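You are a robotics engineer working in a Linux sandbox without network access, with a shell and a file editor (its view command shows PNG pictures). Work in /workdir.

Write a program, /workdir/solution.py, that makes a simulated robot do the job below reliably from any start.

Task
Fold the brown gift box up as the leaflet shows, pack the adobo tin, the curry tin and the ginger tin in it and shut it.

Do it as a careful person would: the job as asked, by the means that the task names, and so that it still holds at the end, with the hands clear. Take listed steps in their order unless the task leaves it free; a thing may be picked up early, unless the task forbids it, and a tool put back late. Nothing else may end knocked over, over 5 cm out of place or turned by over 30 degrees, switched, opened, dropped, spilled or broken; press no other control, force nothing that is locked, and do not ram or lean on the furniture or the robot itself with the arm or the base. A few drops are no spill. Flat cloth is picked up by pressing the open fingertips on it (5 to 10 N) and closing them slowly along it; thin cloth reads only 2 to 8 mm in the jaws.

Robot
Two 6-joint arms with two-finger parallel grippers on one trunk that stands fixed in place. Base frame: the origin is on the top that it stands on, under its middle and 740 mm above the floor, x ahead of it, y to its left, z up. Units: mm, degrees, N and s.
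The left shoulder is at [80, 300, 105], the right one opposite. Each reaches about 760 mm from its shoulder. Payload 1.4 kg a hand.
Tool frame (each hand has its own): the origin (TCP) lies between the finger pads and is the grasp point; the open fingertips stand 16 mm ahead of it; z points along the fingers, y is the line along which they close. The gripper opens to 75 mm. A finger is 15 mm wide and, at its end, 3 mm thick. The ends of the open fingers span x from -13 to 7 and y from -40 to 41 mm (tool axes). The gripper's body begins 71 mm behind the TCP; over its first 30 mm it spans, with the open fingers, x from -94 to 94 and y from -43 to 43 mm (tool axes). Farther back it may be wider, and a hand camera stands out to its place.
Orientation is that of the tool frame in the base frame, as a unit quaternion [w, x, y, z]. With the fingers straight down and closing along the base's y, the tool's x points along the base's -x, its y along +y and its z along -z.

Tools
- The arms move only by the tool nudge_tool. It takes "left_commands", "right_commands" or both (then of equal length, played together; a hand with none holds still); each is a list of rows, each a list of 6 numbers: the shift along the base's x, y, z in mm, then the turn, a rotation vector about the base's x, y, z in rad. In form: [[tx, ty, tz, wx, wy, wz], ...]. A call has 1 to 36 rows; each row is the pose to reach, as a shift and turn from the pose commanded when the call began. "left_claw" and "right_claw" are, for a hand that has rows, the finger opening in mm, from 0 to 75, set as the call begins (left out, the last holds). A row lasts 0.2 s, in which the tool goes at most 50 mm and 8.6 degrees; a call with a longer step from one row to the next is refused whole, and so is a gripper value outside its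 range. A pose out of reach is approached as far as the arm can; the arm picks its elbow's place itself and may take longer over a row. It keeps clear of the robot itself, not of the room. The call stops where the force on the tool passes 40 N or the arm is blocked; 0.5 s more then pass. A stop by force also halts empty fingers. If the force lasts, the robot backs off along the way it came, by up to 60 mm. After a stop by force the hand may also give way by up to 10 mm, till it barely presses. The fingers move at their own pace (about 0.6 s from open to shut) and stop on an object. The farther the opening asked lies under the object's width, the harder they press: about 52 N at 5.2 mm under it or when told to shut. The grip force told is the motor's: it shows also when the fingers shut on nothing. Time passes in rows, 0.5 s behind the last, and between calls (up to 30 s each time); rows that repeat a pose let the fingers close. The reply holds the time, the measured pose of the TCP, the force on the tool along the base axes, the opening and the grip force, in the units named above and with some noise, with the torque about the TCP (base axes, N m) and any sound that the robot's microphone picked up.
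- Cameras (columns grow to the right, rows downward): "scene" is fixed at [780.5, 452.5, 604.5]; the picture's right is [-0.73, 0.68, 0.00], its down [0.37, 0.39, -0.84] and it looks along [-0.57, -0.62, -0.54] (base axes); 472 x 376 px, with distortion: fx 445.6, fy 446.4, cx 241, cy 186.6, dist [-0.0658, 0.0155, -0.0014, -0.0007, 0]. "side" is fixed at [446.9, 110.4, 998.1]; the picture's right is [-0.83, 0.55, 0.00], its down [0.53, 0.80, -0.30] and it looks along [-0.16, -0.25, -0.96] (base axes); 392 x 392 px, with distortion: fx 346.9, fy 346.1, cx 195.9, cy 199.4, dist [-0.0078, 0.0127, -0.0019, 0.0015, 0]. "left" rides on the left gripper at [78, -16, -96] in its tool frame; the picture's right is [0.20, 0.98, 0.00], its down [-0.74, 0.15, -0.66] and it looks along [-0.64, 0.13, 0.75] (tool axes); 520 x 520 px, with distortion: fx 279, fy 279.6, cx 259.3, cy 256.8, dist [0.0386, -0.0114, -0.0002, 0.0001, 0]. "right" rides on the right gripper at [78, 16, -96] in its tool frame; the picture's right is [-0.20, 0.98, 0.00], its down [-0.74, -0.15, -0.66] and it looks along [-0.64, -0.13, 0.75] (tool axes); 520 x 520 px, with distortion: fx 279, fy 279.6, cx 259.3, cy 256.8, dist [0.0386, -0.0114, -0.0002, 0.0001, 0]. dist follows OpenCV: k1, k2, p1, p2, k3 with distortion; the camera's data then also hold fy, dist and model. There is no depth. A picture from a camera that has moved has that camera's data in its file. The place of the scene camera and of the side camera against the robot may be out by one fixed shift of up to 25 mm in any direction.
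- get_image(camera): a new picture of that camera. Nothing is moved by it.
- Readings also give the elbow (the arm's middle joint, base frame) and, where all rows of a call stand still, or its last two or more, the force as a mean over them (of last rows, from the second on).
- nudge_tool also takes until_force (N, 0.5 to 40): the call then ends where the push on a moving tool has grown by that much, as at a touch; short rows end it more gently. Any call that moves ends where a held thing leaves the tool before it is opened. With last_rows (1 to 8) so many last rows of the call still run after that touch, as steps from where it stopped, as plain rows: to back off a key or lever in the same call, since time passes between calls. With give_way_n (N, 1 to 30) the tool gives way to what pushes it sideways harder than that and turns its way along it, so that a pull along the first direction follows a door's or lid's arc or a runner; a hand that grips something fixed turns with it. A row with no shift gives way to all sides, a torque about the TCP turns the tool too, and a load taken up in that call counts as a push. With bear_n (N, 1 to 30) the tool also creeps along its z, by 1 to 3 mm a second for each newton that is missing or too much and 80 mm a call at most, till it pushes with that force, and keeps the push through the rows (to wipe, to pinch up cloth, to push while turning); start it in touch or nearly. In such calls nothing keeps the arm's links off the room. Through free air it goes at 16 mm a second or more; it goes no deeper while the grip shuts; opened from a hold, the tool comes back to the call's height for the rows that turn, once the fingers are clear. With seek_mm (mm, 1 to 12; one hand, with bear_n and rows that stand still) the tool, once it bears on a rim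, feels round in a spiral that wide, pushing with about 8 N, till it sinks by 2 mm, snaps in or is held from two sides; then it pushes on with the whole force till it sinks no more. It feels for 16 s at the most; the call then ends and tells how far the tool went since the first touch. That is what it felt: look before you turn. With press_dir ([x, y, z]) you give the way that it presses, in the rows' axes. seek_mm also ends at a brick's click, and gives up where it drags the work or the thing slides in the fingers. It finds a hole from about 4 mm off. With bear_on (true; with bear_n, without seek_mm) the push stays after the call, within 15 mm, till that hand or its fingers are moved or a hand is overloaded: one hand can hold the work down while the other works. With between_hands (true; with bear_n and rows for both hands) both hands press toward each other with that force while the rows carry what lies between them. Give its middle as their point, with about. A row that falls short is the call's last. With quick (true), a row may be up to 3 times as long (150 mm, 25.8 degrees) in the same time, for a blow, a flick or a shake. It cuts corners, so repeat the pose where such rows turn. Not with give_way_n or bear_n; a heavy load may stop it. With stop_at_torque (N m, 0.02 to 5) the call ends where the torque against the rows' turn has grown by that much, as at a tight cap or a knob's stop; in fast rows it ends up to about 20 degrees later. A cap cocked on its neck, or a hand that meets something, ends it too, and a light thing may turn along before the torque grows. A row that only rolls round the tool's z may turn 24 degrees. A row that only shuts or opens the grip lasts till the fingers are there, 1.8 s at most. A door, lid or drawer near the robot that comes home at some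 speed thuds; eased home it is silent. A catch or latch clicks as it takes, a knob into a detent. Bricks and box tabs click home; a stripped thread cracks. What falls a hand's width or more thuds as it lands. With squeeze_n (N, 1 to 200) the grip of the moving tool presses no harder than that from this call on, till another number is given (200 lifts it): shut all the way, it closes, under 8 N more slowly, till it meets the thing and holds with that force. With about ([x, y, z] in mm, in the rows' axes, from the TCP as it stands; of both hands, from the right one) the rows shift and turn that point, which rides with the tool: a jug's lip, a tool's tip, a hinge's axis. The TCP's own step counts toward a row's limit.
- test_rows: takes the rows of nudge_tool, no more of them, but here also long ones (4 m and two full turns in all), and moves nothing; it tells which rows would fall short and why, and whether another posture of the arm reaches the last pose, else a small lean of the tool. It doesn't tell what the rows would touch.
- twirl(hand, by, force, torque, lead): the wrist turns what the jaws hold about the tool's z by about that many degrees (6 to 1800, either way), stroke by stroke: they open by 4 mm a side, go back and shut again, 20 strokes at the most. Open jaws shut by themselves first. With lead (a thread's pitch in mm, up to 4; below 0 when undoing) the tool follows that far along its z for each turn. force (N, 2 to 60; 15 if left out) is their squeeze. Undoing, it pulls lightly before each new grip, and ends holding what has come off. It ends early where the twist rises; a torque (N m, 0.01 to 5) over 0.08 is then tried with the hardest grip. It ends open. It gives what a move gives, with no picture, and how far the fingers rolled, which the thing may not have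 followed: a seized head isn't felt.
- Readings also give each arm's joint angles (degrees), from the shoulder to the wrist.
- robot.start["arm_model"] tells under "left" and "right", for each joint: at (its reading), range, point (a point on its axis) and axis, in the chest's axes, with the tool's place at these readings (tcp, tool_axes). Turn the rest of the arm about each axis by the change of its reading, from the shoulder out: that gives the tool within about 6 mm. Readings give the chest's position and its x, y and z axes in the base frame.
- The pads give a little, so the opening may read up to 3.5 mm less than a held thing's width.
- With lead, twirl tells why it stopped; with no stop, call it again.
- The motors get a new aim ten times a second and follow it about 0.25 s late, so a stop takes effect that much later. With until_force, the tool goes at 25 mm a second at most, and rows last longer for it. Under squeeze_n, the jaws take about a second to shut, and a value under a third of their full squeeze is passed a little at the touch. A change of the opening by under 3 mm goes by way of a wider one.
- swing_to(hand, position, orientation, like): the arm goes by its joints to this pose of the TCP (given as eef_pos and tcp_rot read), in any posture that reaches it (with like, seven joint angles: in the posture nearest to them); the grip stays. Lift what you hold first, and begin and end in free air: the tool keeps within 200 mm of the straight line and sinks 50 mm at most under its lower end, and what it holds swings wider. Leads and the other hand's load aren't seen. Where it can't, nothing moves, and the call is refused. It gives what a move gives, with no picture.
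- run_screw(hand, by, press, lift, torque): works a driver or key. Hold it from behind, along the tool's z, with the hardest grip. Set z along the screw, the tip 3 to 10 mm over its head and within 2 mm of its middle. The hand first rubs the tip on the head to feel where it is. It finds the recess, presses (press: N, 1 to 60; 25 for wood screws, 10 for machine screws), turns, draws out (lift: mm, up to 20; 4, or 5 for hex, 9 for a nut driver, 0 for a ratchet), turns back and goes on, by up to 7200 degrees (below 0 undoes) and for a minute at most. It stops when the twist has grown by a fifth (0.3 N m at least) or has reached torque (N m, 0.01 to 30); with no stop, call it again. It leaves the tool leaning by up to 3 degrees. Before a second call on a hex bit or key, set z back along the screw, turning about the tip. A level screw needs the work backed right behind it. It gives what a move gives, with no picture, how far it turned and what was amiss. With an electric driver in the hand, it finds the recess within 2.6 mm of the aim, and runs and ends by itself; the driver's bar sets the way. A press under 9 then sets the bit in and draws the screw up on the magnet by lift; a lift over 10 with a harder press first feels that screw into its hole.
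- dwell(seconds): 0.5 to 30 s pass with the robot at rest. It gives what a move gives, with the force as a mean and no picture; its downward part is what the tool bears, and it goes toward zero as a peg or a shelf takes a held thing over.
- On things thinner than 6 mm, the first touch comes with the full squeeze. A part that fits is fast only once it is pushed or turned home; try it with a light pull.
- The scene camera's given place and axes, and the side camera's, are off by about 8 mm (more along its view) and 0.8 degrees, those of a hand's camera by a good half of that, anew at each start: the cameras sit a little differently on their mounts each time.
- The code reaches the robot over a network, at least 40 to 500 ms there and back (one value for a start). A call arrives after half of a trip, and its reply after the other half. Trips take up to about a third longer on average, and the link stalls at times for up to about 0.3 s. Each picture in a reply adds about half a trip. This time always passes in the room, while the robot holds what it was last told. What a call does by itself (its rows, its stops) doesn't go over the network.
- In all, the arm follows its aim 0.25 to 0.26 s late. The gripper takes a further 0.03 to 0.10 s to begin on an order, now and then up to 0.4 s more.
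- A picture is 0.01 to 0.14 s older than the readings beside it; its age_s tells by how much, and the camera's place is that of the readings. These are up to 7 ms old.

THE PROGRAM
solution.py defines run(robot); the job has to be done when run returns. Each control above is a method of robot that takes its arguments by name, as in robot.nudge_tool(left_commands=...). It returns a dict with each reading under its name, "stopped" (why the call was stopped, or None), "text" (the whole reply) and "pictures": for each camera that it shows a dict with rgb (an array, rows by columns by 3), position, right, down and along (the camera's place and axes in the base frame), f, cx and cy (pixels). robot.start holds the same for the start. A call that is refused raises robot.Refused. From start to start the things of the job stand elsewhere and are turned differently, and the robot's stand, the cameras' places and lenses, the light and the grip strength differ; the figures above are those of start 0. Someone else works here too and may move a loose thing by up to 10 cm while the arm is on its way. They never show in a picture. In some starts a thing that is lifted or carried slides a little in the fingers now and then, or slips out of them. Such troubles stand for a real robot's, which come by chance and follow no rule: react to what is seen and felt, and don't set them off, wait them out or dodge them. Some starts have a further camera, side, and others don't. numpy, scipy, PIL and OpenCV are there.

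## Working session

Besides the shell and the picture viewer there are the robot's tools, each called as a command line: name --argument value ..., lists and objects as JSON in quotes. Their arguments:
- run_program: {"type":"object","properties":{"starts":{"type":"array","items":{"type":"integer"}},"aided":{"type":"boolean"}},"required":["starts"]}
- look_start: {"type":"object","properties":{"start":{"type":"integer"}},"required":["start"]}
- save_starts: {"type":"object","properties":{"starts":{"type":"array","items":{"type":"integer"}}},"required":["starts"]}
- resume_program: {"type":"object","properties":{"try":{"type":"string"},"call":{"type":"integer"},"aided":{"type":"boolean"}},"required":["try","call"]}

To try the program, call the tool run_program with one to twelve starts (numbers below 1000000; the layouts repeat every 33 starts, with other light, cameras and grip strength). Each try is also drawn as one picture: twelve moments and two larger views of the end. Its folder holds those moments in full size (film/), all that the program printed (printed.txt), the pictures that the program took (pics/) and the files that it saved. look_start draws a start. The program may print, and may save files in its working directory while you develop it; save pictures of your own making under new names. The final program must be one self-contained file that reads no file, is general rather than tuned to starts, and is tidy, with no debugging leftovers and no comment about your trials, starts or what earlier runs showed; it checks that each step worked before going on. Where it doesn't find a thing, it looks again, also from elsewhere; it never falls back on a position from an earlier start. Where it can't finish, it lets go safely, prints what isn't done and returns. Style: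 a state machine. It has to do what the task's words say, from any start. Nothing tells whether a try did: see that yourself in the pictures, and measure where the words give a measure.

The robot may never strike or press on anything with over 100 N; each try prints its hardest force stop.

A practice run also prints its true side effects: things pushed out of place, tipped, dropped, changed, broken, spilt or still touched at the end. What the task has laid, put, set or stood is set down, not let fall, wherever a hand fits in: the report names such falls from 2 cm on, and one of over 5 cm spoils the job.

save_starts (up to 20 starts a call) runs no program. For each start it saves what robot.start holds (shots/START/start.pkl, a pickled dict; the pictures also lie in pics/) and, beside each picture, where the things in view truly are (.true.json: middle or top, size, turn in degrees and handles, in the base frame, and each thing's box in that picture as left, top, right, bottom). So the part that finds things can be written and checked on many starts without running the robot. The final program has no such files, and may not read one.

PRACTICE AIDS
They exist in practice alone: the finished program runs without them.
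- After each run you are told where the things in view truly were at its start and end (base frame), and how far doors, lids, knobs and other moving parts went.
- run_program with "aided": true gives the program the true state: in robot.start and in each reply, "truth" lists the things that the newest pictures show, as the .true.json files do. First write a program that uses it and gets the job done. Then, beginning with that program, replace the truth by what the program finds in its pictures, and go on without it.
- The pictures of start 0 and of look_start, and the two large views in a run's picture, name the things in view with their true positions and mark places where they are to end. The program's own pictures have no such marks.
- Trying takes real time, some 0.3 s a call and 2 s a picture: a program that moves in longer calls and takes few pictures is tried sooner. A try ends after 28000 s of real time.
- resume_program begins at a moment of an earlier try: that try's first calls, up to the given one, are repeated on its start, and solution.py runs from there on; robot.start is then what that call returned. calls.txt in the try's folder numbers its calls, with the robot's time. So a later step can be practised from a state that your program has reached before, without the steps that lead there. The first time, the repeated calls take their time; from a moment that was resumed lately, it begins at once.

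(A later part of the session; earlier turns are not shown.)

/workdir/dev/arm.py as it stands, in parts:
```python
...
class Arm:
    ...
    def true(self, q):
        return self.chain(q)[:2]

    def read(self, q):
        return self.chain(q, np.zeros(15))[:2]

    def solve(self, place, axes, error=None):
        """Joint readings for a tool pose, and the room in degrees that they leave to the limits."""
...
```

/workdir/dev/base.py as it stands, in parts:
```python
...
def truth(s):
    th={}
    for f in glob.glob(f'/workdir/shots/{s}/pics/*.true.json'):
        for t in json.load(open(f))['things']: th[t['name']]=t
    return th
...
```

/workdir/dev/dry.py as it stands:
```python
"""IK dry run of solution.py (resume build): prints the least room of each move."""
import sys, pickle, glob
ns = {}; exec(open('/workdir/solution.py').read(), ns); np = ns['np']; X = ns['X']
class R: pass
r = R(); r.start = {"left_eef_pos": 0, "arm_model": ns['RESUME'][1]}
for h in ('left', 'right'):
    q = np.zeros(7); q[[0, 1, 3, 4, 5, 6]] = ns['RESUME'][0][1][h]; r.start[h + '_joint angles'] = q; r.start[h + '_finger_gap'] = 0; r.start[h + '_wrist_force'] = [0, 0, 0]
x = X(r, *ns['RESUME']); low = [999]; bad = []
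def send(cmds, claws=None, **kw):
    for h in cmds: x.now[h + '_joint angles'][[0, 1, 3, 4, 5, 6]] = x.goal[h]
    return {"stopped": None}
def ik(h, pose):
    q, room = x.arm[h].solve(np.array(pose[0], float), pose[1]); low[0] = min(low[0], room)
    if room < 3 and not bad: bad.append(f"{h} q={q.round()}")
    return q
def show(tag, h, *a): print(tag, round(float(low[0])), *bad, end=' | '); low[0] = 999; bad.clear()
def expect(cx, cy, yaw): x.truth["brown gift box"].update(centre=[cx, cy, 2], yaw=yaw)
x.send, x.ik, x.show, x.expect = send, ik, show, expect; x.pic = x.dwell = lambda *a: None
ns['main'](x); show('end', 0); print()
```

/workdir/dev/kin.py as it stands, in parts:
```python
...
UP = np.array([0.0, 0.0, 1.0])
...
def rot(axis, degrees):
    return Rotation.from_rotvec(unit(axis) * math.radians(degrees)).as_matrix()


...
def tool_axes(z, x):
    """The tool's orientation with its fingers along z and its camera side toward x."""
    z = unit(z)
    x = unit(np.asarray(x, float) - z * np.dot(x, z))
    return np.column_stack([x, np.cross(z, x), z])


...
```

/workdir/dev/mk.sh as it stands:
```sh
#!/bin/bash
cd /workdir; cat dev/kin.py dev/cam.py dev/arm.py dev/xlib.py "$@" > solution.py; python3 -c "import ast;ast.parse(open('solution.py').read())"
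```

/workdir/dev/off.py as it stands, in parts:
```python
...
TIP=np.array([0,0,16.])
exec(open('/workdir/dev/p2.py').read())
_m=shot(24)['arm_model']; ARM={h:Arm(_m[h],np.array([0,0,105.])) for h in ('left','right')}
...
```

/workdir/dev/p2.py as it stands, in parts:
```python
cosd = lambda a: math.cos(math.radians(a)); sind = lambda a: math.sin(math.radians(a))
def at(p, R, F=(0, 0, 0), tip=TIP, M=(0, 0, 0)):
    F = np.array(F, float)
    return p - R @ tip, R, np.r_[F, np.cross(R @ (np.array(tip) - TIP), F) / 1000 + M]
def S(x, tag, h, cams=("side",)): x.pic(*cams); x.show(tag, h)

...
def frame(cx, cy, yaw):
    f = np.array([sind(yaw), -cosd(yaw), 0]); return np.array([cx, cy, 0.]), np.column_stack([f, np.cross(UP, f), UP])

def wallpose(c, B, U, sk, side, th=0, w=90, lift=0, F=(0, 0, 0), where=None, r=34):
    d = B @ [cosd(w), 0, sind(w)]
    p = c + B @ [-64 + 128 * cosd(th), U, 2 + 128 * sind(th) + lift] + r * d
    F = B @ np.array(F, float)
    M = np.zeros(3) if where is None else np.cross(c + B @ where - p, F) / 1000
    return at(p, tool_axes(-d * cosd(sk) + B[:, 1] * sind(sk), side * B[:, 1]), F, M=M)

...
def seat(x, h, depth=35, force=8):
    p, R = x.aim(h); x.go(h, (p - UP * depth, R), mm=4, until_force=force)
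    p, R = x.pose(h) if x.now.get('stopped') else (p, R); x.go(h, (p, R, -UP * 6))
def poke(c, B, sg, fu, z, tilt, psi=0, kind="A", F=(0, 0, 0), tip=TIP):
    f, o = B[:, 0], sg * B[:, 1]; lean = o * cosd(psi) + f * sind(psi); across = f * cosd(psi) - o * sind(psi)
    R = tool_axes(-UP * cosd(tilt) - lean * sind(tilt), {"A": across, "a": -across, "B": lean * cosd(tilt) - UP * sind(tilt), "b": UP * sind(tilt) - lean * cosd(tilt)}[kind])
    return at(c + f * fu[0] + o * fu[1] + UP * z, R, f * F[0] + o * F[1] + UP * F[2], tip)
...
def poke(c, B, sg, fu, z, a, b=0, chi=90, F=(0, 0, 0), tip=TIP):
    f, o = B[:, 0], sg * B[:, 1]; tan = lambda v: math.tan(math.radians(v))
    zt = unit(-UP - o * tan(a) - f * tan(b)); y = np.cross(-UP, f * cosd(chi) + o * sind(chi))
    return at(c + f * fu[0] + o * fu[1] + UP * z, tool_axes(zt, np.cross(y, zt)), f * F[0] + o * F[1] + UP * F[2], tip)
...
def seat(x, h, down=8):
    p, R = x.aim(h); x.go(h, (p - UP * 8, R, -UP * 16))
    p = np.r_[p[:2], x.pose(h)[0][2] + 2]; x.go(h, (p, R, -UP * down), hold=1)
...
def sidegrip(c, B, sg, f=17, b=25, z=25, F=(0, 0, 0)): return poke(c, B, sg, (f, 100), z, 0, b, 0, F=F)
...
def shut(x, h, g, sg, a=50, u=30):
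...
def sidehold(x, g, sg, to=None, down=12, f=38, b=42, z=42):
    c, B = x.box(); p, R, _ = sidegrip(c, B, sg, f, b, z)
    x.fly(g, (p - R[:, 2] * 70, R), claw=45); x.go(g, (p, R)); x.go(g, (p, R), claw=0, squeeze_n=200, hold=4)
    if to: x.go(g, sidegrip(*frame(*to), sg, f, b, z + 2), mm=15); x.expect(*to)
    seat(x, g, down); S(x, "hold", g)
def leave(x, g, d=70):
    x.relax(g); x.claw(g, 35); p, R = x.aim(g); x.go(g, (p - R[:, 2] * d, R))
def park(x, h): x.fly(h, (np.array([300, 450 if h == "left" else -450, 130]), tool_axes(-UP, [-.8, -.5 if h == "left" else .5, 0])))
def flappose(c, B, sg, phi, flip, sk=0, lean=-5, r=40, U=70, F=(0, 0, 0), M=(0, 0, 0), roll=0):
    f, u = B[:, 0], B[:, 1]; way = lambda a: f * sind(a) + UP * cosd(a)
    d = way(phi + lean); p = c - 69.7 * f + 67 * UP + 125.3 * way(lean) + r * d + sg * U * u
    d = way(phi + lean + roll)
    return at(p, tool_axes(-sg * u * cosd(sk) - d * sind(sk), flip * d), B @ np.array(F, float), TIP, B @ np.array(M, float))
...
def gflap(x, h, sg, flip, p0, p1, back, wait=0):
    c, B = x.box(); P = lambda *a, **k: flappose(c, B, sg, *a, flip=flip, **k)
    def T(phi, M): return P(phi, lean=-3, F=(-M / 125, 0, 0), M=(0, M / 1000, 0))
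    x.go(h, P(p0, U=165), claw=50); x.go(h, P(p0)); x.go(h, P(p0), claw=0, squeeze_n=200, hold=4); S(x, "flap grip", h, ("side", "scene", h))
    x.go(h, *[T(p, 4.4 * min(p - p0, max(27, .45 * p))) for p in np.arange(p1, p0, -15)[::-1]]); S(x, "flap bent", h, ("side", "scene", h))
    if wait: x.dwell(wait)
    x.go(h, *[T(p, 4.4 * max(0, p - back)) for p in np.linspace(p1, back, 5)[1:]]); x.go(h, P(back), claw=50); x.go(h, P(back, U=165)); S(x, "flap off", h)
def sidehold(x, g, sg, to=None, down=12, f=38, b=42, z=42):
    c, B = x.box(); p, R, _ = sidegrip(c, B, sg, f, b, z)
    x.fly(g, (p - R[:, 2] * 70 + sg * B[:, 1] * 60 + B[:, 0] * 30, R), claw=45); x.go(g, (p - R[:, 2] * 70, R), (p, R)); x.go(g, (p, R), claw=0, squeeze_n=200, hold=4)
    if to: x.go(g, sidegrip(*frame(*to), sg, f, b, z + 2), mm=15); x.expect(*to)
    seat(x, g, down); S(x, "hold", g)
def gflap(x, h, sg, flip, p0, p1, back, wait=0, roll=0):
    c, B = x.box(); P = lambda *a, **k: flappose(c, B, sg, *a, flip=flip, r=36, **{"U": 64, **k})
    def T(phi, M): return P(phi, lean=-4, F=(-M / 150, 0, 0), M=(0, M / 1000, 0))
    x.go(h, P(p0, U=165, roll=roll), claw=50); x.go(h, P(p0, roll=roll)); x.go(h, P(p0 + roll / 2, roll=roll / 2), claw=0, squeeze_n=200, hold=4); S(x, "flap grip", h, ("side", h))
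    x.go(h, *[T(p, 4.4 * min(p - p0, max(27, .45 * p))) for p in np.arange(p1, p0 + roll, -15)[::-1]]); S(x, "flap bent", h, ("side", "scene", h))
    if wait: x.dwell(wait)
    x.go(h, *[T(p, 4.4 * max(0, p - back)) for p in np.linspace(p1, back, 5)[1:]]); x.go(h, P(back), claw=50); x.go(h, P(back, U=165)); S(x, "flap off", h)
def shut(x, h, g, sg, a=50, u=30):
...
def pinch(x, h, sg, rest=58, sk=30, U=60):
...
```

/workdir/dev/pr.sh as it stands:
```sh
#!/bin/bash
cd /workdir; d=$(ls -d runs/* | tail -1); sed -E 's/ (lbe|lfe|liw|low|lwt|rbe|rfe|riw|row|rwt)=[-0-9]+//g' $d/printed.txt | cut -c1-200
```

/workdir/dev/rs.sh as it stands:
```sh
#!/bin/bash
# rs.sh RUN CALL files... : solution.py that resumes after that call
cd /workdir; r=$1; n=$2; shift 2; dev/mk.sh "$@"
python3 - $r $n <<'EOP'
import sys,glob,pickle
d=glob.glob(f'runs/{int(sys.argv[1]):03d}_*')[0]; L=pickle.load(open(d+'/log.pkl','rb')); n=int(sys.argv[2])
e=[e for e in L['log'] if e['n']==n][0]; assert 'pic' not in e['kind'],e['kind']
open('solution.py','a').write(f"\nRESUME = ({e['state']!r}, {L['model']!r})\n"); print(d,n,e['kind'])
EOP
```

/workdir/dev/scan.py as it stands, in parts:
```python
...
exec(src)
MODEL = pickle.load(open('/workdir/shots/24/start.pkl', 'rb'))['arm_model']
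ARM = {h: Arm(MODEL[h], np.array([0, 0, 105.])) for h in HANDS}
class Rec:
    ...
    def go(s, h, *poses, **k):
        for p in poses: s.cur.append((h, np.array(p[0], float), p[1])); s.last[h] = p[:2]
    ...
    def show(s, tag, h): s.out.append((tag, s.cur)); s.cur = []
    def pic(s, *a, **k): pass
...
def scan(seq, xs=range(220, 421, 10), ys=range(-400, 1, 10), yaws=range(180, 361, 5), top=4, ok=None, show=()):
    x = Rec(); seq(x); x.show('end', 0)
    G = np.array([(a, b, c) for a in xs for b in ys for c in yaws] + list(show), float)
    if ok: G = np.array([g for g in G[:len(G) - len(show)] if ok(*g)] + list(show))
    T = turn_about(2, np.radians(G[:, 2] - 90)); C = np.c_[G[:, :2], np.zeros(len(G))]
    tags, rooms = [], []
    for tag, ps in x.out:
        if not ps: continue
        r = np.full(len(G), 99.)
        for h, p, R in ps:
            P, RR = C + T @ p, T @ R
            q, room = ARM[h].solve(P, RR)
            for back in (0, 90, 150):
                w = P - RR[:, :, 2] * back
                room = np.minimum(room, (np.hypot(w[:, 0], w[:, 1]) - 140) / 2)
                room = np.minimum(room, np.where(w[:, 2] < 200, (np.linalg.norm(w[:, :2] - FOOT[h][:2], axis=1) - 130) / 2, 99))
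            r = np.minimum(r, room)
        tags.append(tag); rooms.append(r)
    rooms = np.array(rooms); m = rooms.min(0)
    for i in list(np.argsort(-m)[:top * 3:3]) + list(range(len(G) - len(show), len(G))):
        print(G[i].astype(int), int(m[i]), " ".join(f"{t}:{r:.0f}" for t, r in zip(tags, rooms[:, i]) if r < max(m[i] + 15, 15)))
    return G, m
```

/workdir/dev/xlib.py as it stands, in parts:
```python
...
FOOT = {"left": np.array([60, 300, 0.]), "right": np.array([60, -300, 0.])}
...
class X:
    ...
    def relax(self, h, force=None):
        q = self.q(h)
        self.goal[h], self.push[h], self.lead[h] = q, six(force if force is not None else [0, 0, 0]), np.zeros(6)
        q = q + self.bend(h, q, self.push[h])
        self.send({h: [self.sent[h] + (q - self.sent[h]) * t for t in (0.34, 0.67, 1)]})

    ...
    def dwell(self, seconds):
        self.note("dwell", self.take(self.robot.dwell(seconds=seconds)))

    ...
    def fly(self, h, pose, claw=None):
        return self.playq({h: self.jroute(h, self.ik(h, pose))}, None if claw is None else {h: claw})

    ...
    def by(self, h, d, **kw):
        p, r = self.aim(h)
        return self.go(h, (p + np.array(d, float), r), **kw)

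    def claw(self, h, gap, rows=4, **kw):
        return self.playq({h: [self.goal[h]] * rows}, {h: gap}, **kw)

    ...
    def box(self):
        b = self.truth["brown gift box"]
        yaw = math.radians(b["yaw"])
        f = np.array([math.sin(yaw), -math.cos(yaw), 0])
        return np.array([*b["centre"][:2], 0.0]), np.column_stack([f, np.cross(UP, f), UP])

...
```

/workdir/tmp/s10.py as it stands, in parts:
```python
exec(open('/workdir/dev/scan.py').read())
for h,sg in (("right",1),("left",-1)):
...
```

View /workdir/tmp/a.png

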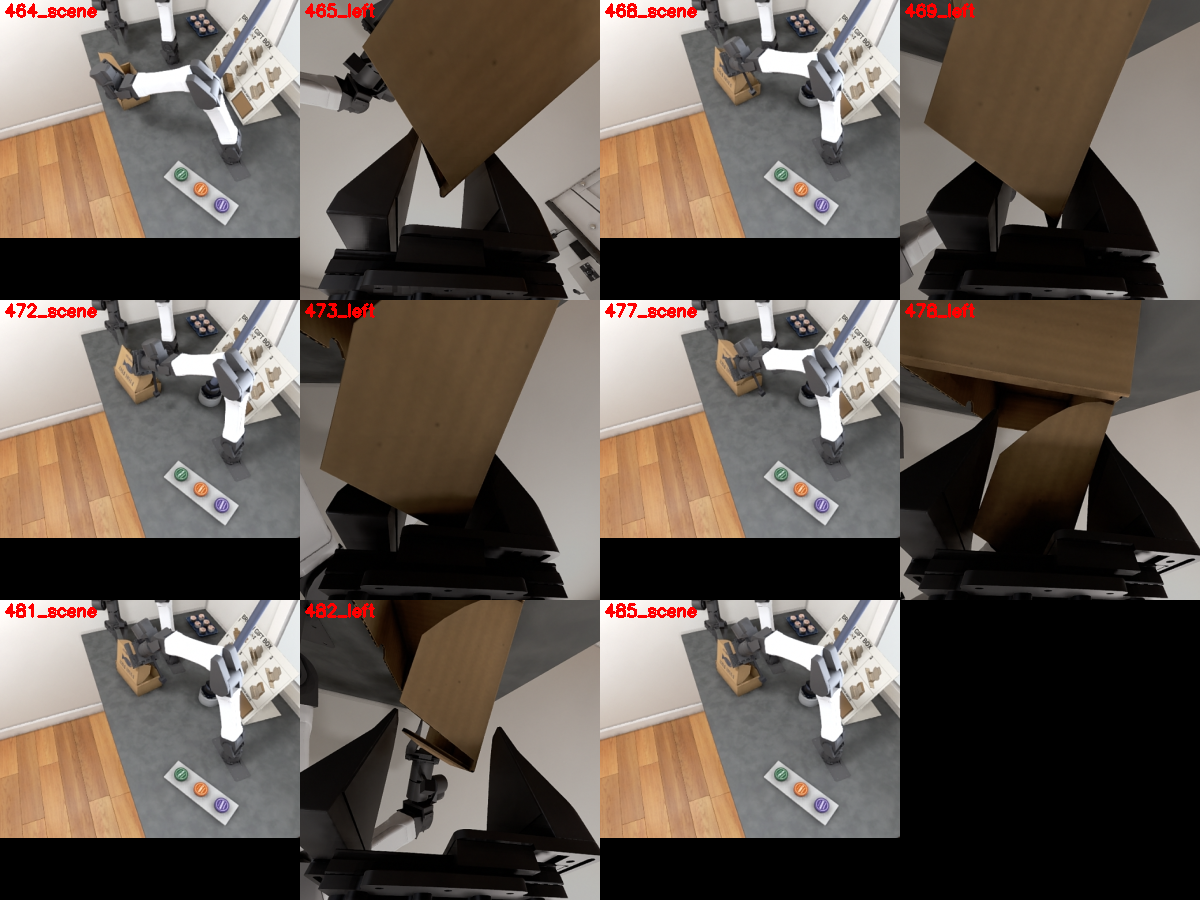

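```bash
cd /workdir
cat >> dev/p2.py <<'EOF'
def wing(x, h, sg, el=35, z=115, turn=70, top=120, r=36, gap=60):
    c, B = x.box(); f, o = B[:, 0], sg * B[:, 1]; way = lambda a: o * cosd(a) + f * sind(a)
    def T(e, t, r, F=0, g=0, M=0, up=0, off=0, el=el, front=False, z=z):
        R = tool_axes(-way(t) * cosd(el) - UP * sind(el), -UP); s = -np.sign(R[:, 1] @ way(t + 90)) * (-1 if front else 1)
        return at(c - f * 73 + o * 92 + UP * (z + up) + way(e) * r - way(e + 90) * off, R, (way(e + 90) if e < 100 or not front else -o) * F, (0, s * g / 2, 16), sg * -UP * M / 1000)
    x.go(h, T(0, 0, 90, up=25), claw=45); x.go(h, T(0, 0, 28)); x.go(h, T(0, 0, 28), claw=0, squeeze_n=200, hold=4); S(x, "wing grip", h)
    x.go(h, *[T(e, e, 28, M=90) for e in np.linspace(0, turn, 6)[1:]])
    x.go(h, T(turn, turn, 32, 2, gap, off=2), claw=gap, hold=0)
    x.go(h, T(95, turn, r, 3, gap, off=2), T(top, turn, r, 3.5, gap, off=2), mm=10); S(x, "wing120", h, ("side", h))
    x.go(h, T(65, turn, r, 0, gap, off=3), T(60, turn, 80, 0, gap, up=20, off=3), T(25, 25, 115, up=20)); S(x, "wing off", h)
    P = lambda e, g, F=0, off=2, r=40: T(e, 0, r, F, g + 3, off=off, el=25, front=True, z=112)
    x.go(h, P(60, 75, off=50, r=70), claw=75); x.go(h, P(65, 75, off=20))
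    x.go(h, P(65, 75), P(85, 75, 1.5), P(105, 75, 3), mm=10); S(x, "wing105", h, ("side", h))
    x.go(h, P(130, 38, 3), mm=8, claw=38, hold=0); x.go(h, P(150, 26, 2), mm=8, claw=26, hold=0)
    x.go(h, P(178, 6, r=36), claw=0, squeeze_n=200, hold=4); S(x, "pinched", h, ("side", h))
    x.go(h, P(130, 40), claw=42, hold=0); x.go(h, P(90, 75, off=8), claw=75); x.go(h, P(90, 75, off=70)); S(x, "wing off", h)
def tin(x, h, name, fu, sg, t):
    c, B = x.box(); tip = (0, 0, 8); P = np.array(x.truth[name]["centre"]); P[2] += 2
    put = lambda z, a=t, F=(0, 0, 0), df=0, du=0: poke(c, B, sg, (fu[0] + df, fu[1] + du + max(0, z - 30) * (40 - fu[1]) / 160), z, a, 0, 90, F=F, tip=tip)
    R0 = put(0)[1]; best = []
    for a in range(0, 360, 15):
        R = rot(UP, a) @ R0; room = min(x.arm[h].solve(P + UP * dz - R @ tip, R)[1] for dz in (0, 60))
        room = min([room] + [(np.hypot(*(P - R[:, 2] * d - o)[:2]) - 130) / 2 for d in (90, 190) for o in (FOOT[h], 0)]); best.append((room, a))
    R = rot(UP, max(best)[1]) @ R0
    x.fly(h, at(P + UP * 70, R, tip=tip)[:2], claw=75); x.go(h, at(P, R, tip=tip), mm=15); x.go(h, at(P, R, tip=tip), claw=0, squeeze_n=30, hold=6)
    x.go(h, at(P + UP * 70, R, tip=tip)); gate = put(105, t + 15, df=45 - fu[0], du=170 - fu[1])
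    x.fly(h, gate[:2]); x.go(h, put(100, t + 12, df=15 - fu[0]), put(55, t + 3), put(25), put(14, F=(0, 0, -2)), mm=12); S(x, name, h); x.relax(h); x.claw(h, 60); x.go(h, put(55, t + 3), put(100, t + 12, df=15 - fu[0]), gate)
    x.pic("side"); c, B = x.box(); print(B.T @ (np.array(x.truth[name]["centre"]) - c), x.truth[name]["tilt"])
EOF
cat > tmp/s11.py <<'EOF'
exec(open('/workdir/dev/scan.py').read())
kw = dict(xs=range(280, 351, 10), ys=range(-300, -149, 10), yaws=range(190, 330, 5), top=3)
def hold(x, g, sg, *a):
    c, B = x.box(); p, R, _ = sidegrip(c, B, sg, *a); x.go(g, (p - R[:, 2] * 60, R), (p, R)); x.show('hold', g)
def seq(x): hold(x,'left',-1,38,42,42); wing(x,'right',1)
print('N wing'); scan(seq,**kw)
def seq(x): hold(x,'left',-1,38,42,42); wing(x,'right',1); shut(x,'right',1)
print('N wing+shut'); scan(seq,**kw)
def seq(x): hold(x,'left',-1,17,25,25); gflap(x,'right',1,-1,0,88,50); pinch(x,'right',1); wing(x,'right',1)
print('N flap wing'); scan(seq,**kw)
def seq(x):
    c,B=x.box(); p,R,_=wallpose(c,B,60,-10,-1); x.go('right',(p-R[:,2]*60,R),(p,R)); x.show('hold',0)
    gflap(x,'left',-1,-1,0,110,65); pinch(x,'left',-1); wing(x,'left',-1)
print('F flap wing'); scan(seq,**kw)
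def seq(x):
    c,B=x.box(); hold(x,'left',-1,17,25,25)
    for fu,t in (((15,-53),25),((-11,0),18),((15,53),10)):
        put = lambda z, a=t: poke(c, B, -1, (fu[0], fu[1] + max(0, z - 30) * (40 - fu[1]) / 160), z, a, 0, 90, tip=(0,0,8))
        x.go('left',put(100,t+12),put(55,t+3),put(14)); x.show(str(t),0)
    p,R,_=wallpose(c,B,60,-10,-1); x.go('right',(p-R[:,2]*60,R),(p,R)); x.show('N',0)
print('tins'); scan(seq,**{**kw,'xs':range(250,351,10)})
EOF
python3 tmp/s11.py
```

```text
N wing
[ 350 -160  235] 6 wing grip:6 wing off:8 wing105:8 wing off:12
[ 350 -170  235] 3 wing grip:4 wing off:10 wing105:4 wing off:8
[ 350 -160  240] 2 wing grip:3 wing off:15 wing105:3 wing off:6
N wing+shut
[ 350 -150  230] -6 wing grip:11 wing off:-7 fork:-1 lid70:10
[ 350 -180  225] -10 wing grip:6 wing off:-11 wing105:10 wing off:14 fork:-8 lid70:4 lid90:13 shut:13
[ 350 -170  230] -12 wing grip:6 wing off:-2 wing105:9 wing off:14 fork:-12 lid70:6 lid90:15 shut:15
N flap wing
[ 330 -220  210] -57 hold:-3 flap grip:-57 flap bent:-7 flap off:-51 flap105:-23 flap off:-20 wing grip:-7 wing120:-8 wing off:-38 wing105:-8 pinched:4 wing off:-3
[ 350 -200  215] -57 hold:14 flap grip:-57 flap bent:2 flap off:-51 flap105:-12 flap off:-8 wing grip:4 wing120:6 wing off:-28 wing105:8 wing off:12
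[ 310 -250  205] -57 hold:-36 flap grip:-57 flap bent:-13 flap off:-50 flap105:-33 flap off:-31 wing grip:-16 wing120:-20 wing off:-37 wing105:-22 pinched:-2 wing off:-19
F flap wing
[ 350 -150  285] 12 hold:15 flap bent:12 flap off:23 wing off:23
[ 350 -170  295] 12 hold:13 flap bent:12 flap off:21 wing off:23
[ 350 -150  290] 12 hold:14 flap bent:12 flap off:21 wing off:20
tins
[ 310 -150  265] 15 hold:29 25:19 18:21 10:20 N:15
[ 310 -150  280] 14 hold:19 25:15 18:26 10:23 N:15
[ 300 -150  280] 14 hold:19 25:22 18:28 10:24 N:14
```

```bash
cd /workdir; sed -i 's/def wing(x, h, sg, el=35, z=115, turn=70, top=120, r=36, gap=60):/def wing(x, h, sg, el=35, z=115, turn=70, top=120, r=36, gap=60, el2=25):/; s/off=off, el=25, front=True, z=112)/off=off, el=el2, front=True, z=112)/' dev/p2.py; cat > tmp/s11.py <<'EOF'
exec(open('/workdir/dev/scan.py').read())
def hold(x, g, sg, *a):
    c, B = x.box(); p, R, _ = sidegrip(c, B, sg, *a); x.go(g, (p - R[:, 2] * 60, R), (p, R)); x.show('hold', g)
for xm in (345,375):
  kw = dict(xs=[xm-20,xm], ys=range(-300, -149, 10), yaws=range(190, 330, 5), top=1)
  for el,el2 in ((35,25),(45,35),(55,45)):
    def seq(x): hold(x,'left',-1,38,42,42); wing(x,'right',1,el=el,el2=el2)
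    print(el,end=' '); scan(seq,**kw)
  for h,sg in (('left',-1),('right',1)): print('shut',h,end=' '); scan(lambda x:shut(x,h,sg),**kw,show=[(xm,-155,235)])
EOF
python3 tmp/s11.py
```

```text
35 [ 345 -160  235] 4 wing grip:5 wing off:5 wing105:6 wing off:10
45 [ 345 -150  230] 13 wing grip:13 wing120:25 wing off:19 wing105:21 wing off:23
55 [ 345 -150  230] 13 wing grip:14 wing off:20 wing105:23 wing off:25
shut left [ 345 -210  295] 46 fork:47 lid70:47 lid90:54 shut:46
[ 345 -155  235] -392 fork:-393 lid45:-169 shut:4
shut right [ 345 -150  190] 21 fork:22 lid45:29 lid70:33
[ 345 -155  235] -14 fork:-15 lid70:8
35 [ 375 -150  235] 13 wing grip:14 wing off:16 wing105:20 wing off:23
45 [ 375 -150  225] 21 wing grip:21 wing120:35 wing off:27 wing105:32 wing off:35
55 [ 375 -150  220] 20 wing grip:21 wing120:33 wing off:21 wing105:29 wing off:29
shut left [ 375 -160  305] 47 fork:52 lid70:48 lid90:55 shut:49
[ 375 -155  235] -450 fork:-450 lid45:-218 lid90:13 shut:-12
shut right [ 375 -160  195] 25 fork:26 lid45:31 lid70:35 lid90:40
[ 375 -155  235] -8 fork:-8
```

```bash
cd /workdir; cat > dev/e37.py <<'EOF'
def main(x):
    x.pic("side"); N = "right"; F = "left"; c, B = x.box()
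    x.go(N, poke(c, B, 1, (60, 200), 130, 25, 25, 0)); park(x, N)
    to = (310, -150, 268); x.go(F, sidegrip(*frame(*to), -1, z=27), mm=15); x.expect(*to); leave(x, F); x.by(F, [-20, 90, 10]); S(x, "left", F)
    for name, fu, t in (("adobo tin", (15, -53), 25), ("curry tin", (-11, 0), 18), ("ginger tin", (15, 53), 12)): tin(x, F, name, fu, -1, t)
    sidehold(x, F, -1, (360, -150, 228), f=17, b=25, z=25)
    c, B = x.box(); x.fly(N, poke(c, B, 1, (-40, 210), 150, 45, 10, 90)[:2])
    wing(x, N, 1, el=45, el2=35, z=110)
EOF
dev/rs.sh 60 297 dev/p2.py dev/e37.py; python3 - <<'EOF'
import re
s=open('/workdir/dev/dry.py').read()
if 'shots/24' not in s:
    s=s.replace("ns['main'](x)","for t in __import__('json').load(open(glob.glob('/workdir/shots/24/pics/*side.true.json')[0])): x.truth.setdefault(t['name'], t)\nns['main'](x)")
    open('/workdir/dev/dry.py','w').write(s)
EOF
python3 dev/dry.py
```

```text
runs/060_start24 297 nudgeTraceback (most recent call last):
  File "/workdir/dev/dry.py", line 19, in <module>
    for t in __import__('json').load(open(glob.glob('/workdir/shots/24/pics/*side.true.json')[0])): x.truth.setdefault(t['name'], t)
                                                                                                                       ~^^^^^^^^
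TypeError: string indices must be integers, not 'str'
```

```bash
cd /workdir; sed -i '/shots\/24/d' dev/dry.py; python3 dev/dry.py; head -c 600 shots/24/pics/*side.true.json
```

```text
left 14 | adobo tin 19 | [  49.  -456.6   17. ] 0
curry tin 23 | [  94.6 -532.    17. ] 0
ginger tin 25 | [ 139.3 -607.5   17. ] 0
hold 26 | wing grip 9 | wing120 36 | wing off 26 | wing105 24 | pinched 39 | wing off 27 | end 999 | 
{"time_s": 0.0, "things": [{"name": "brown gift box", "centre": [325.0, 6.0, 2.0], "size": [206.0, 128.0, 3.0], "yaw": 112.0, "tilt": 0, "foot_top_z": [0.0, 3.0], "box": [135, 192, 212, 266]}, {"name": "adobo tin", "centre": [277.0, 308.0, 17.0], "size": [51.0, 51.0, 18.0], "yaw": 20.0, "tilt": 0, "foot_top_z": [8.0, 26.0], "box": [249, 171, 266, 187]}, {"name": "brown gift box inside", "top": [321.0, 4.0, 3.0], "size": [162.0, 101.0], "yaw": 112.0}, {"name": "curry tin", "centre": [234.0, 385.0, 17.0], "size": [51.0, 51.0, 18.0], "yaw": 29.0, "tilt": 0, "foot_top_z": [8.0, 26.0], "box": [266,
```

resume_program --try "060_start24" --call 297 --aided true

```text
start 24: the program ran to its end; ended at 744 s after 80 calls; force stops 0; side effects: gift box left side is still touched; gift box left inner is still touched; picture: runs/067_start24/film.png
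truly, at the start (base frame, mm): brown gift box middle [325.0, 6.0, 2.0], turned 112.0 degrees; adobo tin middle [277.0, 308.0, 17.0], turned 20.0 degrees; brown gift box inside top [321.0, 4.0, 3.0], turned 112.0 degrees; curry tin middle [234.0, 385.0, 17.0], turned 29.0 degrees; ginger tin middle [192.0, 462.0, 17.0], turned 38.0 degrees; brown gift box left inner wall middle [401.0, -187.0, 2.0], turned to 0.0 degrees (shut 90.0, open 0.0); brown gift box left wall top middle [388.0, -154.0, 2.0], turned to 0.0 degrees (shut 90.0, open 0.0); brown gift box left outer wall middle [375.0, -121.0, 2.0], turned to 0.0 degrees (shut 90.0, open 0.0); brown gift box left back ear middle [284.0, -149.0, 2.0], turned to 0.0 degrees (shut 90.0, open 0.0); brown gift box left front ear middle [461.0, -79.0, 2.0], turned to -0.0 degrees (shut 90.0, open 0.0); white tin board middle [234.0, 385.0, 4.0], turned 29.0 degrees; brown gift box left lid wing middle [189.0, -173.0, 2.0], turned to 0.0 degrees (shut 90.0, open 0.0); brown gift box back wall middle [235.0, -30.0, 2.0], turned to -0.0 degrees (shut 90.0, open 0.0); brown gift box front wall middle [414.0, 41.0, 2.0], turned to 0.0 degrees (shut 90.0, open 0.0); brown gift box lid middle [147.0, -65.0, 2.0], turned to -0.0 degrees (shut 90.0, open 0.0); brown gift box tuck flap middle [62.0, -99.0, 2.0], turned to -0.0 degrees (shut 90.0, open 0.0)
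truly, at the end (base frame, mm): brown gift box middle [360.0, -151.0, 2.0], turned -131.0 degrees; adobo tin middle [316.0, -178.0, 12.0], turned -168.0 degrees; brown gift box inside top [363.0, -154.0, 3.0], turned -131.0 degrees; curry tin middle [368.0, -152.0, 12.0], turned 167.0 degrees; ginger tin middle [381.0, -101.0, 12.0], turned 165.0 degrees; brown gift box left front ear middle [398.0, -50.0, 35.0], turned to 89.5 degrees (shut 90.0, open 0.0); brown gift box left inner wall middle [424.0, -78.0, 35.0], turned to 94.9 degrees (shut 90.0, open 0.0); brown gift box left outer wall middle [429.0, -73.0, 34.0], turned to 89.7 degrees (shut 90.0, open 0.0); brown gift box left wall top middle [426.0, -76.0, 67.0], turned to 85.6 degrees (shut 90.0, open 0.0); brown gift box left back ear middle [455.0, -101.0, 35.0], turned to 89.5 degrees (shut 90.0, open 0.0); brown gift box right lid wing middle [332.0, -271.0, 131.0], turned to 47.1 degrees (shut 90.0, open 0.0); brown gift box right wall top middle [294.0, -226.0, 67.0], turned to 88.2 degrees (shut 90.0, open 0.0); brown gift box front wall middle [310.0, -107.0, 34.0], turned to 84.3 degrees (shut 90.0, open 0.0); brown gift box right outer wall middle [292.0, -229.0, 34.0], turned to 89.5 degrees (shut 90.0, open 0.0); brown gift box right inner wall middle [297.0, -224.0, 35.0], turned to 91.2 degrees (shut 90.0, open 0.0); brown gift box right front ear middle [265.0, -201.0, 35.0], turned to 89.5 degrees (shut 90.0, open 0.0)
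truly, parts that move: brown gift box left inner wall turns from 90 (shut) to 0 (open) degrees: 0 at the start, 0 to 95 on the way, 94.9 at the end; brown gift box left wall top turns from 90 (shut) to 0 (open) degrees: 0 at the start, 0 to 86.2 on the way, 85.6 at the end; brown gift box left outer wall turns from 90 (shut) to 0 (open) degrees: 0 at the start, 0 to 90.1 on the way, 89.7 at the end; brown gift box left back ear turns from 90 (shut) to 0 (open) degrees: 0 at the start, 0 to 89.7 on the way, 89.5 at the end; brown gift box left front ear turns from 90 (shut) to 0 (open) degrees: -0 at the start, -0 to 89.7 on the way, 89.5 at the end; brown gift box left lid wing turns from 90 (shut) to 0 (open) degrees: 0 at the start, 0 to 1.2 on the way, 1.1 at the end; brown gift box back wall turns from 90 (shut) to 0 (open) degrees: -0 at the start, -0 to 85.1 on the way, 85 at the end; brown gift box front wall turns from 90 (shut) to 0 (open) degrees: 0 at the start, 0 to 84.5 on the way, 84.3 at the end
.7  0.5] rot=[ 0. -0. -0.] gap=35 box 314,-150,2 y-92 t0 bw=85 fw=84 lbe=90 lfe=90 liw=94 llw=1 low=90 lwt=85 l=-1 rbe=90 rfe=90 riw=91 row=90 rwt=88
314 adobo tin l tip=[15.8 53.3  6.1] err=[ 0.8 -3.  -0.7] rot=[-1. -0.  0.] gap=50 box 314,-150,2 y-92 t0 bw=85 fw=84 lbe=90 lfe=90 liw=94 llw=1 low=90 lwt=85 l=-1 rbe=90 rfe=90 riw=91 row=90 rwt=88
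[15.3 48.6 12. ] 0
327 curry tin l tip=[-8.  -2.1  4.8] err=[ 3.  -4.6 -1.6] rot=[-1. -0.  0.] gap=50 box 309,-150,2 y-92 t0 bw=85 fw=84 lbe=90 lfe=90 liw=94 llw=1 low=90 lwt=85 rbe=90 rfe=90 riw=91 row=90 rwt=88
[-5.8 -5.2 12. ] 0
340 ginger tin l tip=[ 16.9 -55.1   4.3] err=[ 1.9 -3.8 -1.9] rot=[-1. -0.  0.] gap=49 box 310,-150,2 y-92 t0 bw=85 fw=84 lbe=90 lfe=90 liw=94 llw=1 low=90 lwt=85 rbe=90 rfe=90 riw=91 row=90 rwt=88
[ 18.  -54.7  12. ] 0
351 hold l tip=[  19.6 -100.9   21.4] err=[3.7 0.1 0.2] rot=[ 0. -1.  0.] gap=8 box 360,-151,2 y-131 t0 bw=85 fw=84 lbe=90 lfe=90 liw=95 llw=1 low=90 lwt=86 rbe=90 rfe=90 riw=91 row=90 rwt=88
356 wing grip r tip=[-69.2 118.2 111.3] err=[ 3.8 -1.8  1.3] rot=[ 0. -1. -0.] gap=2 box 360,-151,2 y-131 t0 bw=85 fw=84 lbe=90 lfe=90 liw=95 llw=1 low=90 lwt=86 l=4 rbe=90 rfe=90 riw=91 rlw=1 row=90 rwt=88
361 wing120 r tip=[-33.2  48.5 107.5] err=[-3.4  0.4 -2.5] rot=[ 0.  1. -1.] gap=60 box 361,-151,2 y-131 t0 bw=85 fw=84 lbe=90 lfe=90 liw=95 llw=1 low=90 lwt=86 l=-1 rbe=90 rfe=90 riw=91 rlw=118 row=90 rwt=88
   !! 362 ["d as far as the arm can: row 10 (row 10: the arm would meet the robot's body; short by 9.0 mm and 3.0 degrees)"]
363 wing off r tip=[-12.  162.1 131. ] err=[ 11.6 -34.8   1. ] rot=[ -1.   0. -20.] gap=60 box 361,-151,2 y-131 t0 bw=85 fw=84 lbe=90 lfe=90 liw=95 llw=1 low=90 lwt=86 l=-1 rbe=90 rfe=90 riw=91 rlw=61 row=90 rwt=88
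   !! 364 ["ed as far as the arm can: row 1 (row 1: the arm would meet the robot's body; short by 16.0 mm and 5.0 degrees)"]
368 wing105 r tip=[  2.2  79.6 115.7] err=[74.2 -4.6  3.7] rot=[ 12.  -3. -41.] gap=75 box 361,-151,2 y-131 t0 bw=85 fw=84 lbe=90 lfe=90 liw=95 llw=1 low=90 lwt=86 l=-1 rbe=90 rfe=90 riw=91 rlw=78 row=90 rwt=88
373 pinched r tip=[ -4.3  51.  124.9] err=[70.  -5.1 12.9] rot=[ 11.  -3. -42.] gap=0 box 360,-151,2 y-131 t0 bw=85 fw=84 lbe=90 lfe=90 liw=95 llw=1 low=90 lwt=86 rbe=90 rfe=90 riw=91 rlw=61 row=90 rwt=88
377 wing off r tip=[ -7.9 148.1 134.8] err=[ 64.1 -13.9  22.8] rot=[  8.  -3. -43.] gap=75 box 360,-151,2 y-131 t0 bw=85 fw=84 lbe=90 lfe=90 liw=95 llw=1 low=90 lwt=86 rbe=90 rfe=90 riw=91 rlw=47 row=90 rwt=88
```

```bash
cd /workdir; dev/pr.sh | head -9
```

```text
306 left l tip=[  74.5 -190.2   98.1] err=[ 0.8 -1.7  0.5] rot=[ 0. -0. -0.] gap=35 box 314,-150,2 y-92 t0 bw=85 fw=84 llw=1 l=-1
314 adobo tin l tip=[15.8 53.3  6.1] err=[ 0.8 -3.  -0.7] rot=[-1. -0.  0.] gap=50 box 314,-150,2 y-92 t0 bw=85 fw=84 llw=1 l=-1
[15.3 48.6 12. ] 0
327 curry tin l tip=[-8.  -2.1  4.8] err=[ 3.  -4.6 -1.6] rot=[-1. -0.  0.] gap=50 box 309,-150,2 y-92 t0 bw=85 fw=84 llw=1
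[-5.8 -5.2 12. ] 0
340 ginger tin l tip=[ 16.9 -55.1   4.3] err=[ 1.9 -3.8 -1.9] rot=[-1. -0.  0.] gap=49 box 310,-150,2 y-92 t0 bw=85 fw=84 llw=1
[ 18.  -54.7  12. ] 0
351 hold l tip=[  19.6 -100.9   21.4] err=[3.7 0.1 0.2] rot=[ 0. -1.  0.] gap=8 box 360,-151,2 y-131 t0 bw=85 fw=84 llw=1
356 wing grip r tip=[-69.2 118.2 111.3] err=[ 3.8 -1.8  1.3] rot=[ 0. -1. -0.] gap=2 box 360,-151,2 y-131 t0 bw=85 fw=84 llw=1 l=4 rlw=1
```

```bash
cd /workdir
python3 - <<'EOF'
s=open('/workdir/dev/scan.py').read()
s=s.replace("            r = np.minimum(r, room)\n","""            for loc in ((94, 0, -100), (94, 0, -130), (-94, 0, -80)):
                w = P + RR @ np.array(loc, float)
                room = np.minimum(room, np.where(w[:, 2] < 260, (np.linalg.norm(w[:, :2] - FOOT[h][:2], axis=1) - 85) / 2, 99))
                room = np.minimum(room, (np.hypot(w[:, 0], w[:, 1]) - 90) / 2)
            r = np.minimum(r, room)
""")
open('/workdir/dev/scan.py','w').write(s)
s=open('/workdir/dev/p2.py').read()
s=s.replace("T(60, turn, 80, 0, gap, up=20, off=3), T(25, 25, 115, up=20)); S","T(62, turn, 72, 0, gap, up=10, off=3), T(55, 45, 72, 0, gap, up=10, off=25)); S").replace("x.go(h, P(60, 75, off=50, r=70), claw=75); x.go(h, P(65, 75, off=20))","x.go(h, P(62, 75, off=25, r=55), claw=75); x.go(h, P(65, 75, off=12))").replace("x.go(h, P(90, 75, off=70))","x.go(h, P(90, 75, off=30))").replace("x.go(h, T(0, 0, 90, up=25), claw=45); x.go(h, T(0, 0, 28)); x.go(h, T(0, 0, 28), claw=0, squeeze_n=200, hold=4); S(x, \"wing grip\", h)\n","x.go(h, T(0, 0, 68, up=15), claw=45); x.go(h, T(0, 0, 28)); x.go(h, T(0, 0, 28), claw=0, squeeze_n=200, hold=4); S(x, \"wing grip\", h)\n")
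open('/workdir/dev/p2.py','w').write(s)
EOF
cat > tmp/s11.py <<'EOF'
exec(open('/workdir/dev/scan.py').read())
def hold(x, g, sg, *a):
    c, B = x.box(); p, R, _ = sidegrip(c, B, sg, *a); x.go(g, (p - R[:, 2] * 60, R), (p, R)); x.show('hold', g)
for xm in (345,375):
  kw = dict(xs=[xm-40,xm-20,xm], ys=range(-300, -149, 10), yaws=range(150, 330, 5), top=1)
  for el,el2 in ((35,25),(45,35),(55,45)):
    def seq(x): hold(x,'left',-1,17,25,25); wing(x,'right',1,el=el,el2=el2)
    print(el,end=' '); scan(seq,**kw)
kw = dict(xs=range(260,351,10), ys=range(-300, -149, 10), yaws=range(0, 360, 5), top=2)
def seq(x):
    c,B=x.box(); p,R,_=wallpose(c,B,-60,10,1); x.go('right',(p-R[:,2]*60,R),(p,R)); x.show('hold',0); wing(x,'left',1)
print('F does right wing'); scan(seq,**kw)
def seq(x): hold(x,'right',-1,38,42,42); wing(x,'left',1)
scan(seq,**kw)
EOF
python3 tmp/s11.py
```

```text
35 [ 345 -150  250] 4 wing grip:5 wing off:5 wing105:7 wing off:14
45 [ 345 -150  250] 6 wing grip:9 wing off:7 wing105:14 wing off:19
55 [ 345 -150  250] 10 wing grip:11 wing off:11 wing105:17 wing off:21
35 [ 375 -150  245] 11 wing grip:13 wing off:11 wing105:19 pinched:25 wing off:23
45 [ 375 -160  245] 13 wing grip:13 wing off:14 wing105:20 wing off:25
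55 [ 375 -150  245] 14 wing grip:15 wing off:16 wing105:23 wing off:26
F does right wing
[ 260 -290  140] 6 hold:6 wing grip:8 wing120:9 wing off:10 wing105:11 wing off:15
[ 270 -290  140] 5 hold:5 wing grip:8 wing120:11 wing off:15 wing105:10 wing off:15
[ 290 -300  150] -23 hold:-24 wing grip:-19 wing105:10 pinched:-8 wing off:15
[ 290 -270  155] -25 hold:-25 wing grip:-18 wing off:6 wing105:14 pinched:0
```

```bash
cd /workdir; cat > dev/e38.py <<'EOF'
def main(x):
    x.pic("side"); N = "right"; F = "left"
    sidehold(x, F, -1, (360, -150, 248), f=17, b=25, z=25)
    c, B = x.box(); x.fly(N, poke(c, B, 1, (-50, 190), 150, 35, 5, 90)[:2])
    wing(x, N, 1, el=50, el2=40, z=110)
    x.go(N, poke(c, B, 1, (20, 170), 130, 20, 10, 90))
    to = (335, -170, 282); x.go(F, sidegrip(*frame(*to), -1, z=27), mm=15); x.expect(*to); leave(x, F); x.by(F, [-20, 110, 40]); S(x, "left", F); c, B = x.box()
    p, R, _ = wallpose(c, B, 60, -10, -1); x.go(N, (p + UP * 75 + B[:, 1] * 60, R), claw=45); x.go(N, (p - R[:, 2] * 55, R), (p, R)); x.go(N, (p, R), claw=0, squeeze_n=200, hold=4)
    seat(x, N, 12); S(x, "hold", N)
    c, B = x.box(); x.fly(F, flappose(c, B, -1, 0, -1, U=220)[:2])
    gflap(x, F, -1, -1, 0, 110, 65); pinch(x, F, -1); wing(x, F, -1)
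    leave(x, N, 60); c, B = x.box(); x.by(N, B[:, 1] * 150 + B[:, 0] * 10); S(x, "N off", N); c, B = x.box()
    x.go(F, poke(c, B, -1, (-20, 190), 170, 65, 10, 90)); x.fly(F, flappose(c, B, -1, -25, -1, 15, r=15, U=170)[:2])
    shut(x, F, -1)
    x.dwell(20); S(x, "later", F, ("side", "scene"))
EOF
grep -E "^34[0-4] " runs/067_start24/calls.txt; dev/rs.sh 67 343 dev/p2.py dev/e38.py; python3 dev/dry.py
```

```text
340 686.6 s get_image
341 687.9 s nudge_tool
342 690.0 s nudge_tool
343 692.8 s nudge_tool
344 693.0 s get_image
runs/067_start24 343 nudge
hold 26 | wing grip 10 | wing120 29 | wing off 42 | wing105 20 | pinched 35 | wing off 24 | left 14 | hold 12 | flap grip 22 | flap bent 13 | flap off 16 | flap105 29 | flap130 54 | flap150 53 | pinched 52 | flap off 44 | wing grip 46 | wing120 44 | wing off 43 | wing105 46 | pinched 52 | wing off 48 | N off 14 | fork 24 | lid45 40 | lid70 63 | lid90 67 | shut 53 | later 999 | end 999 | 
```

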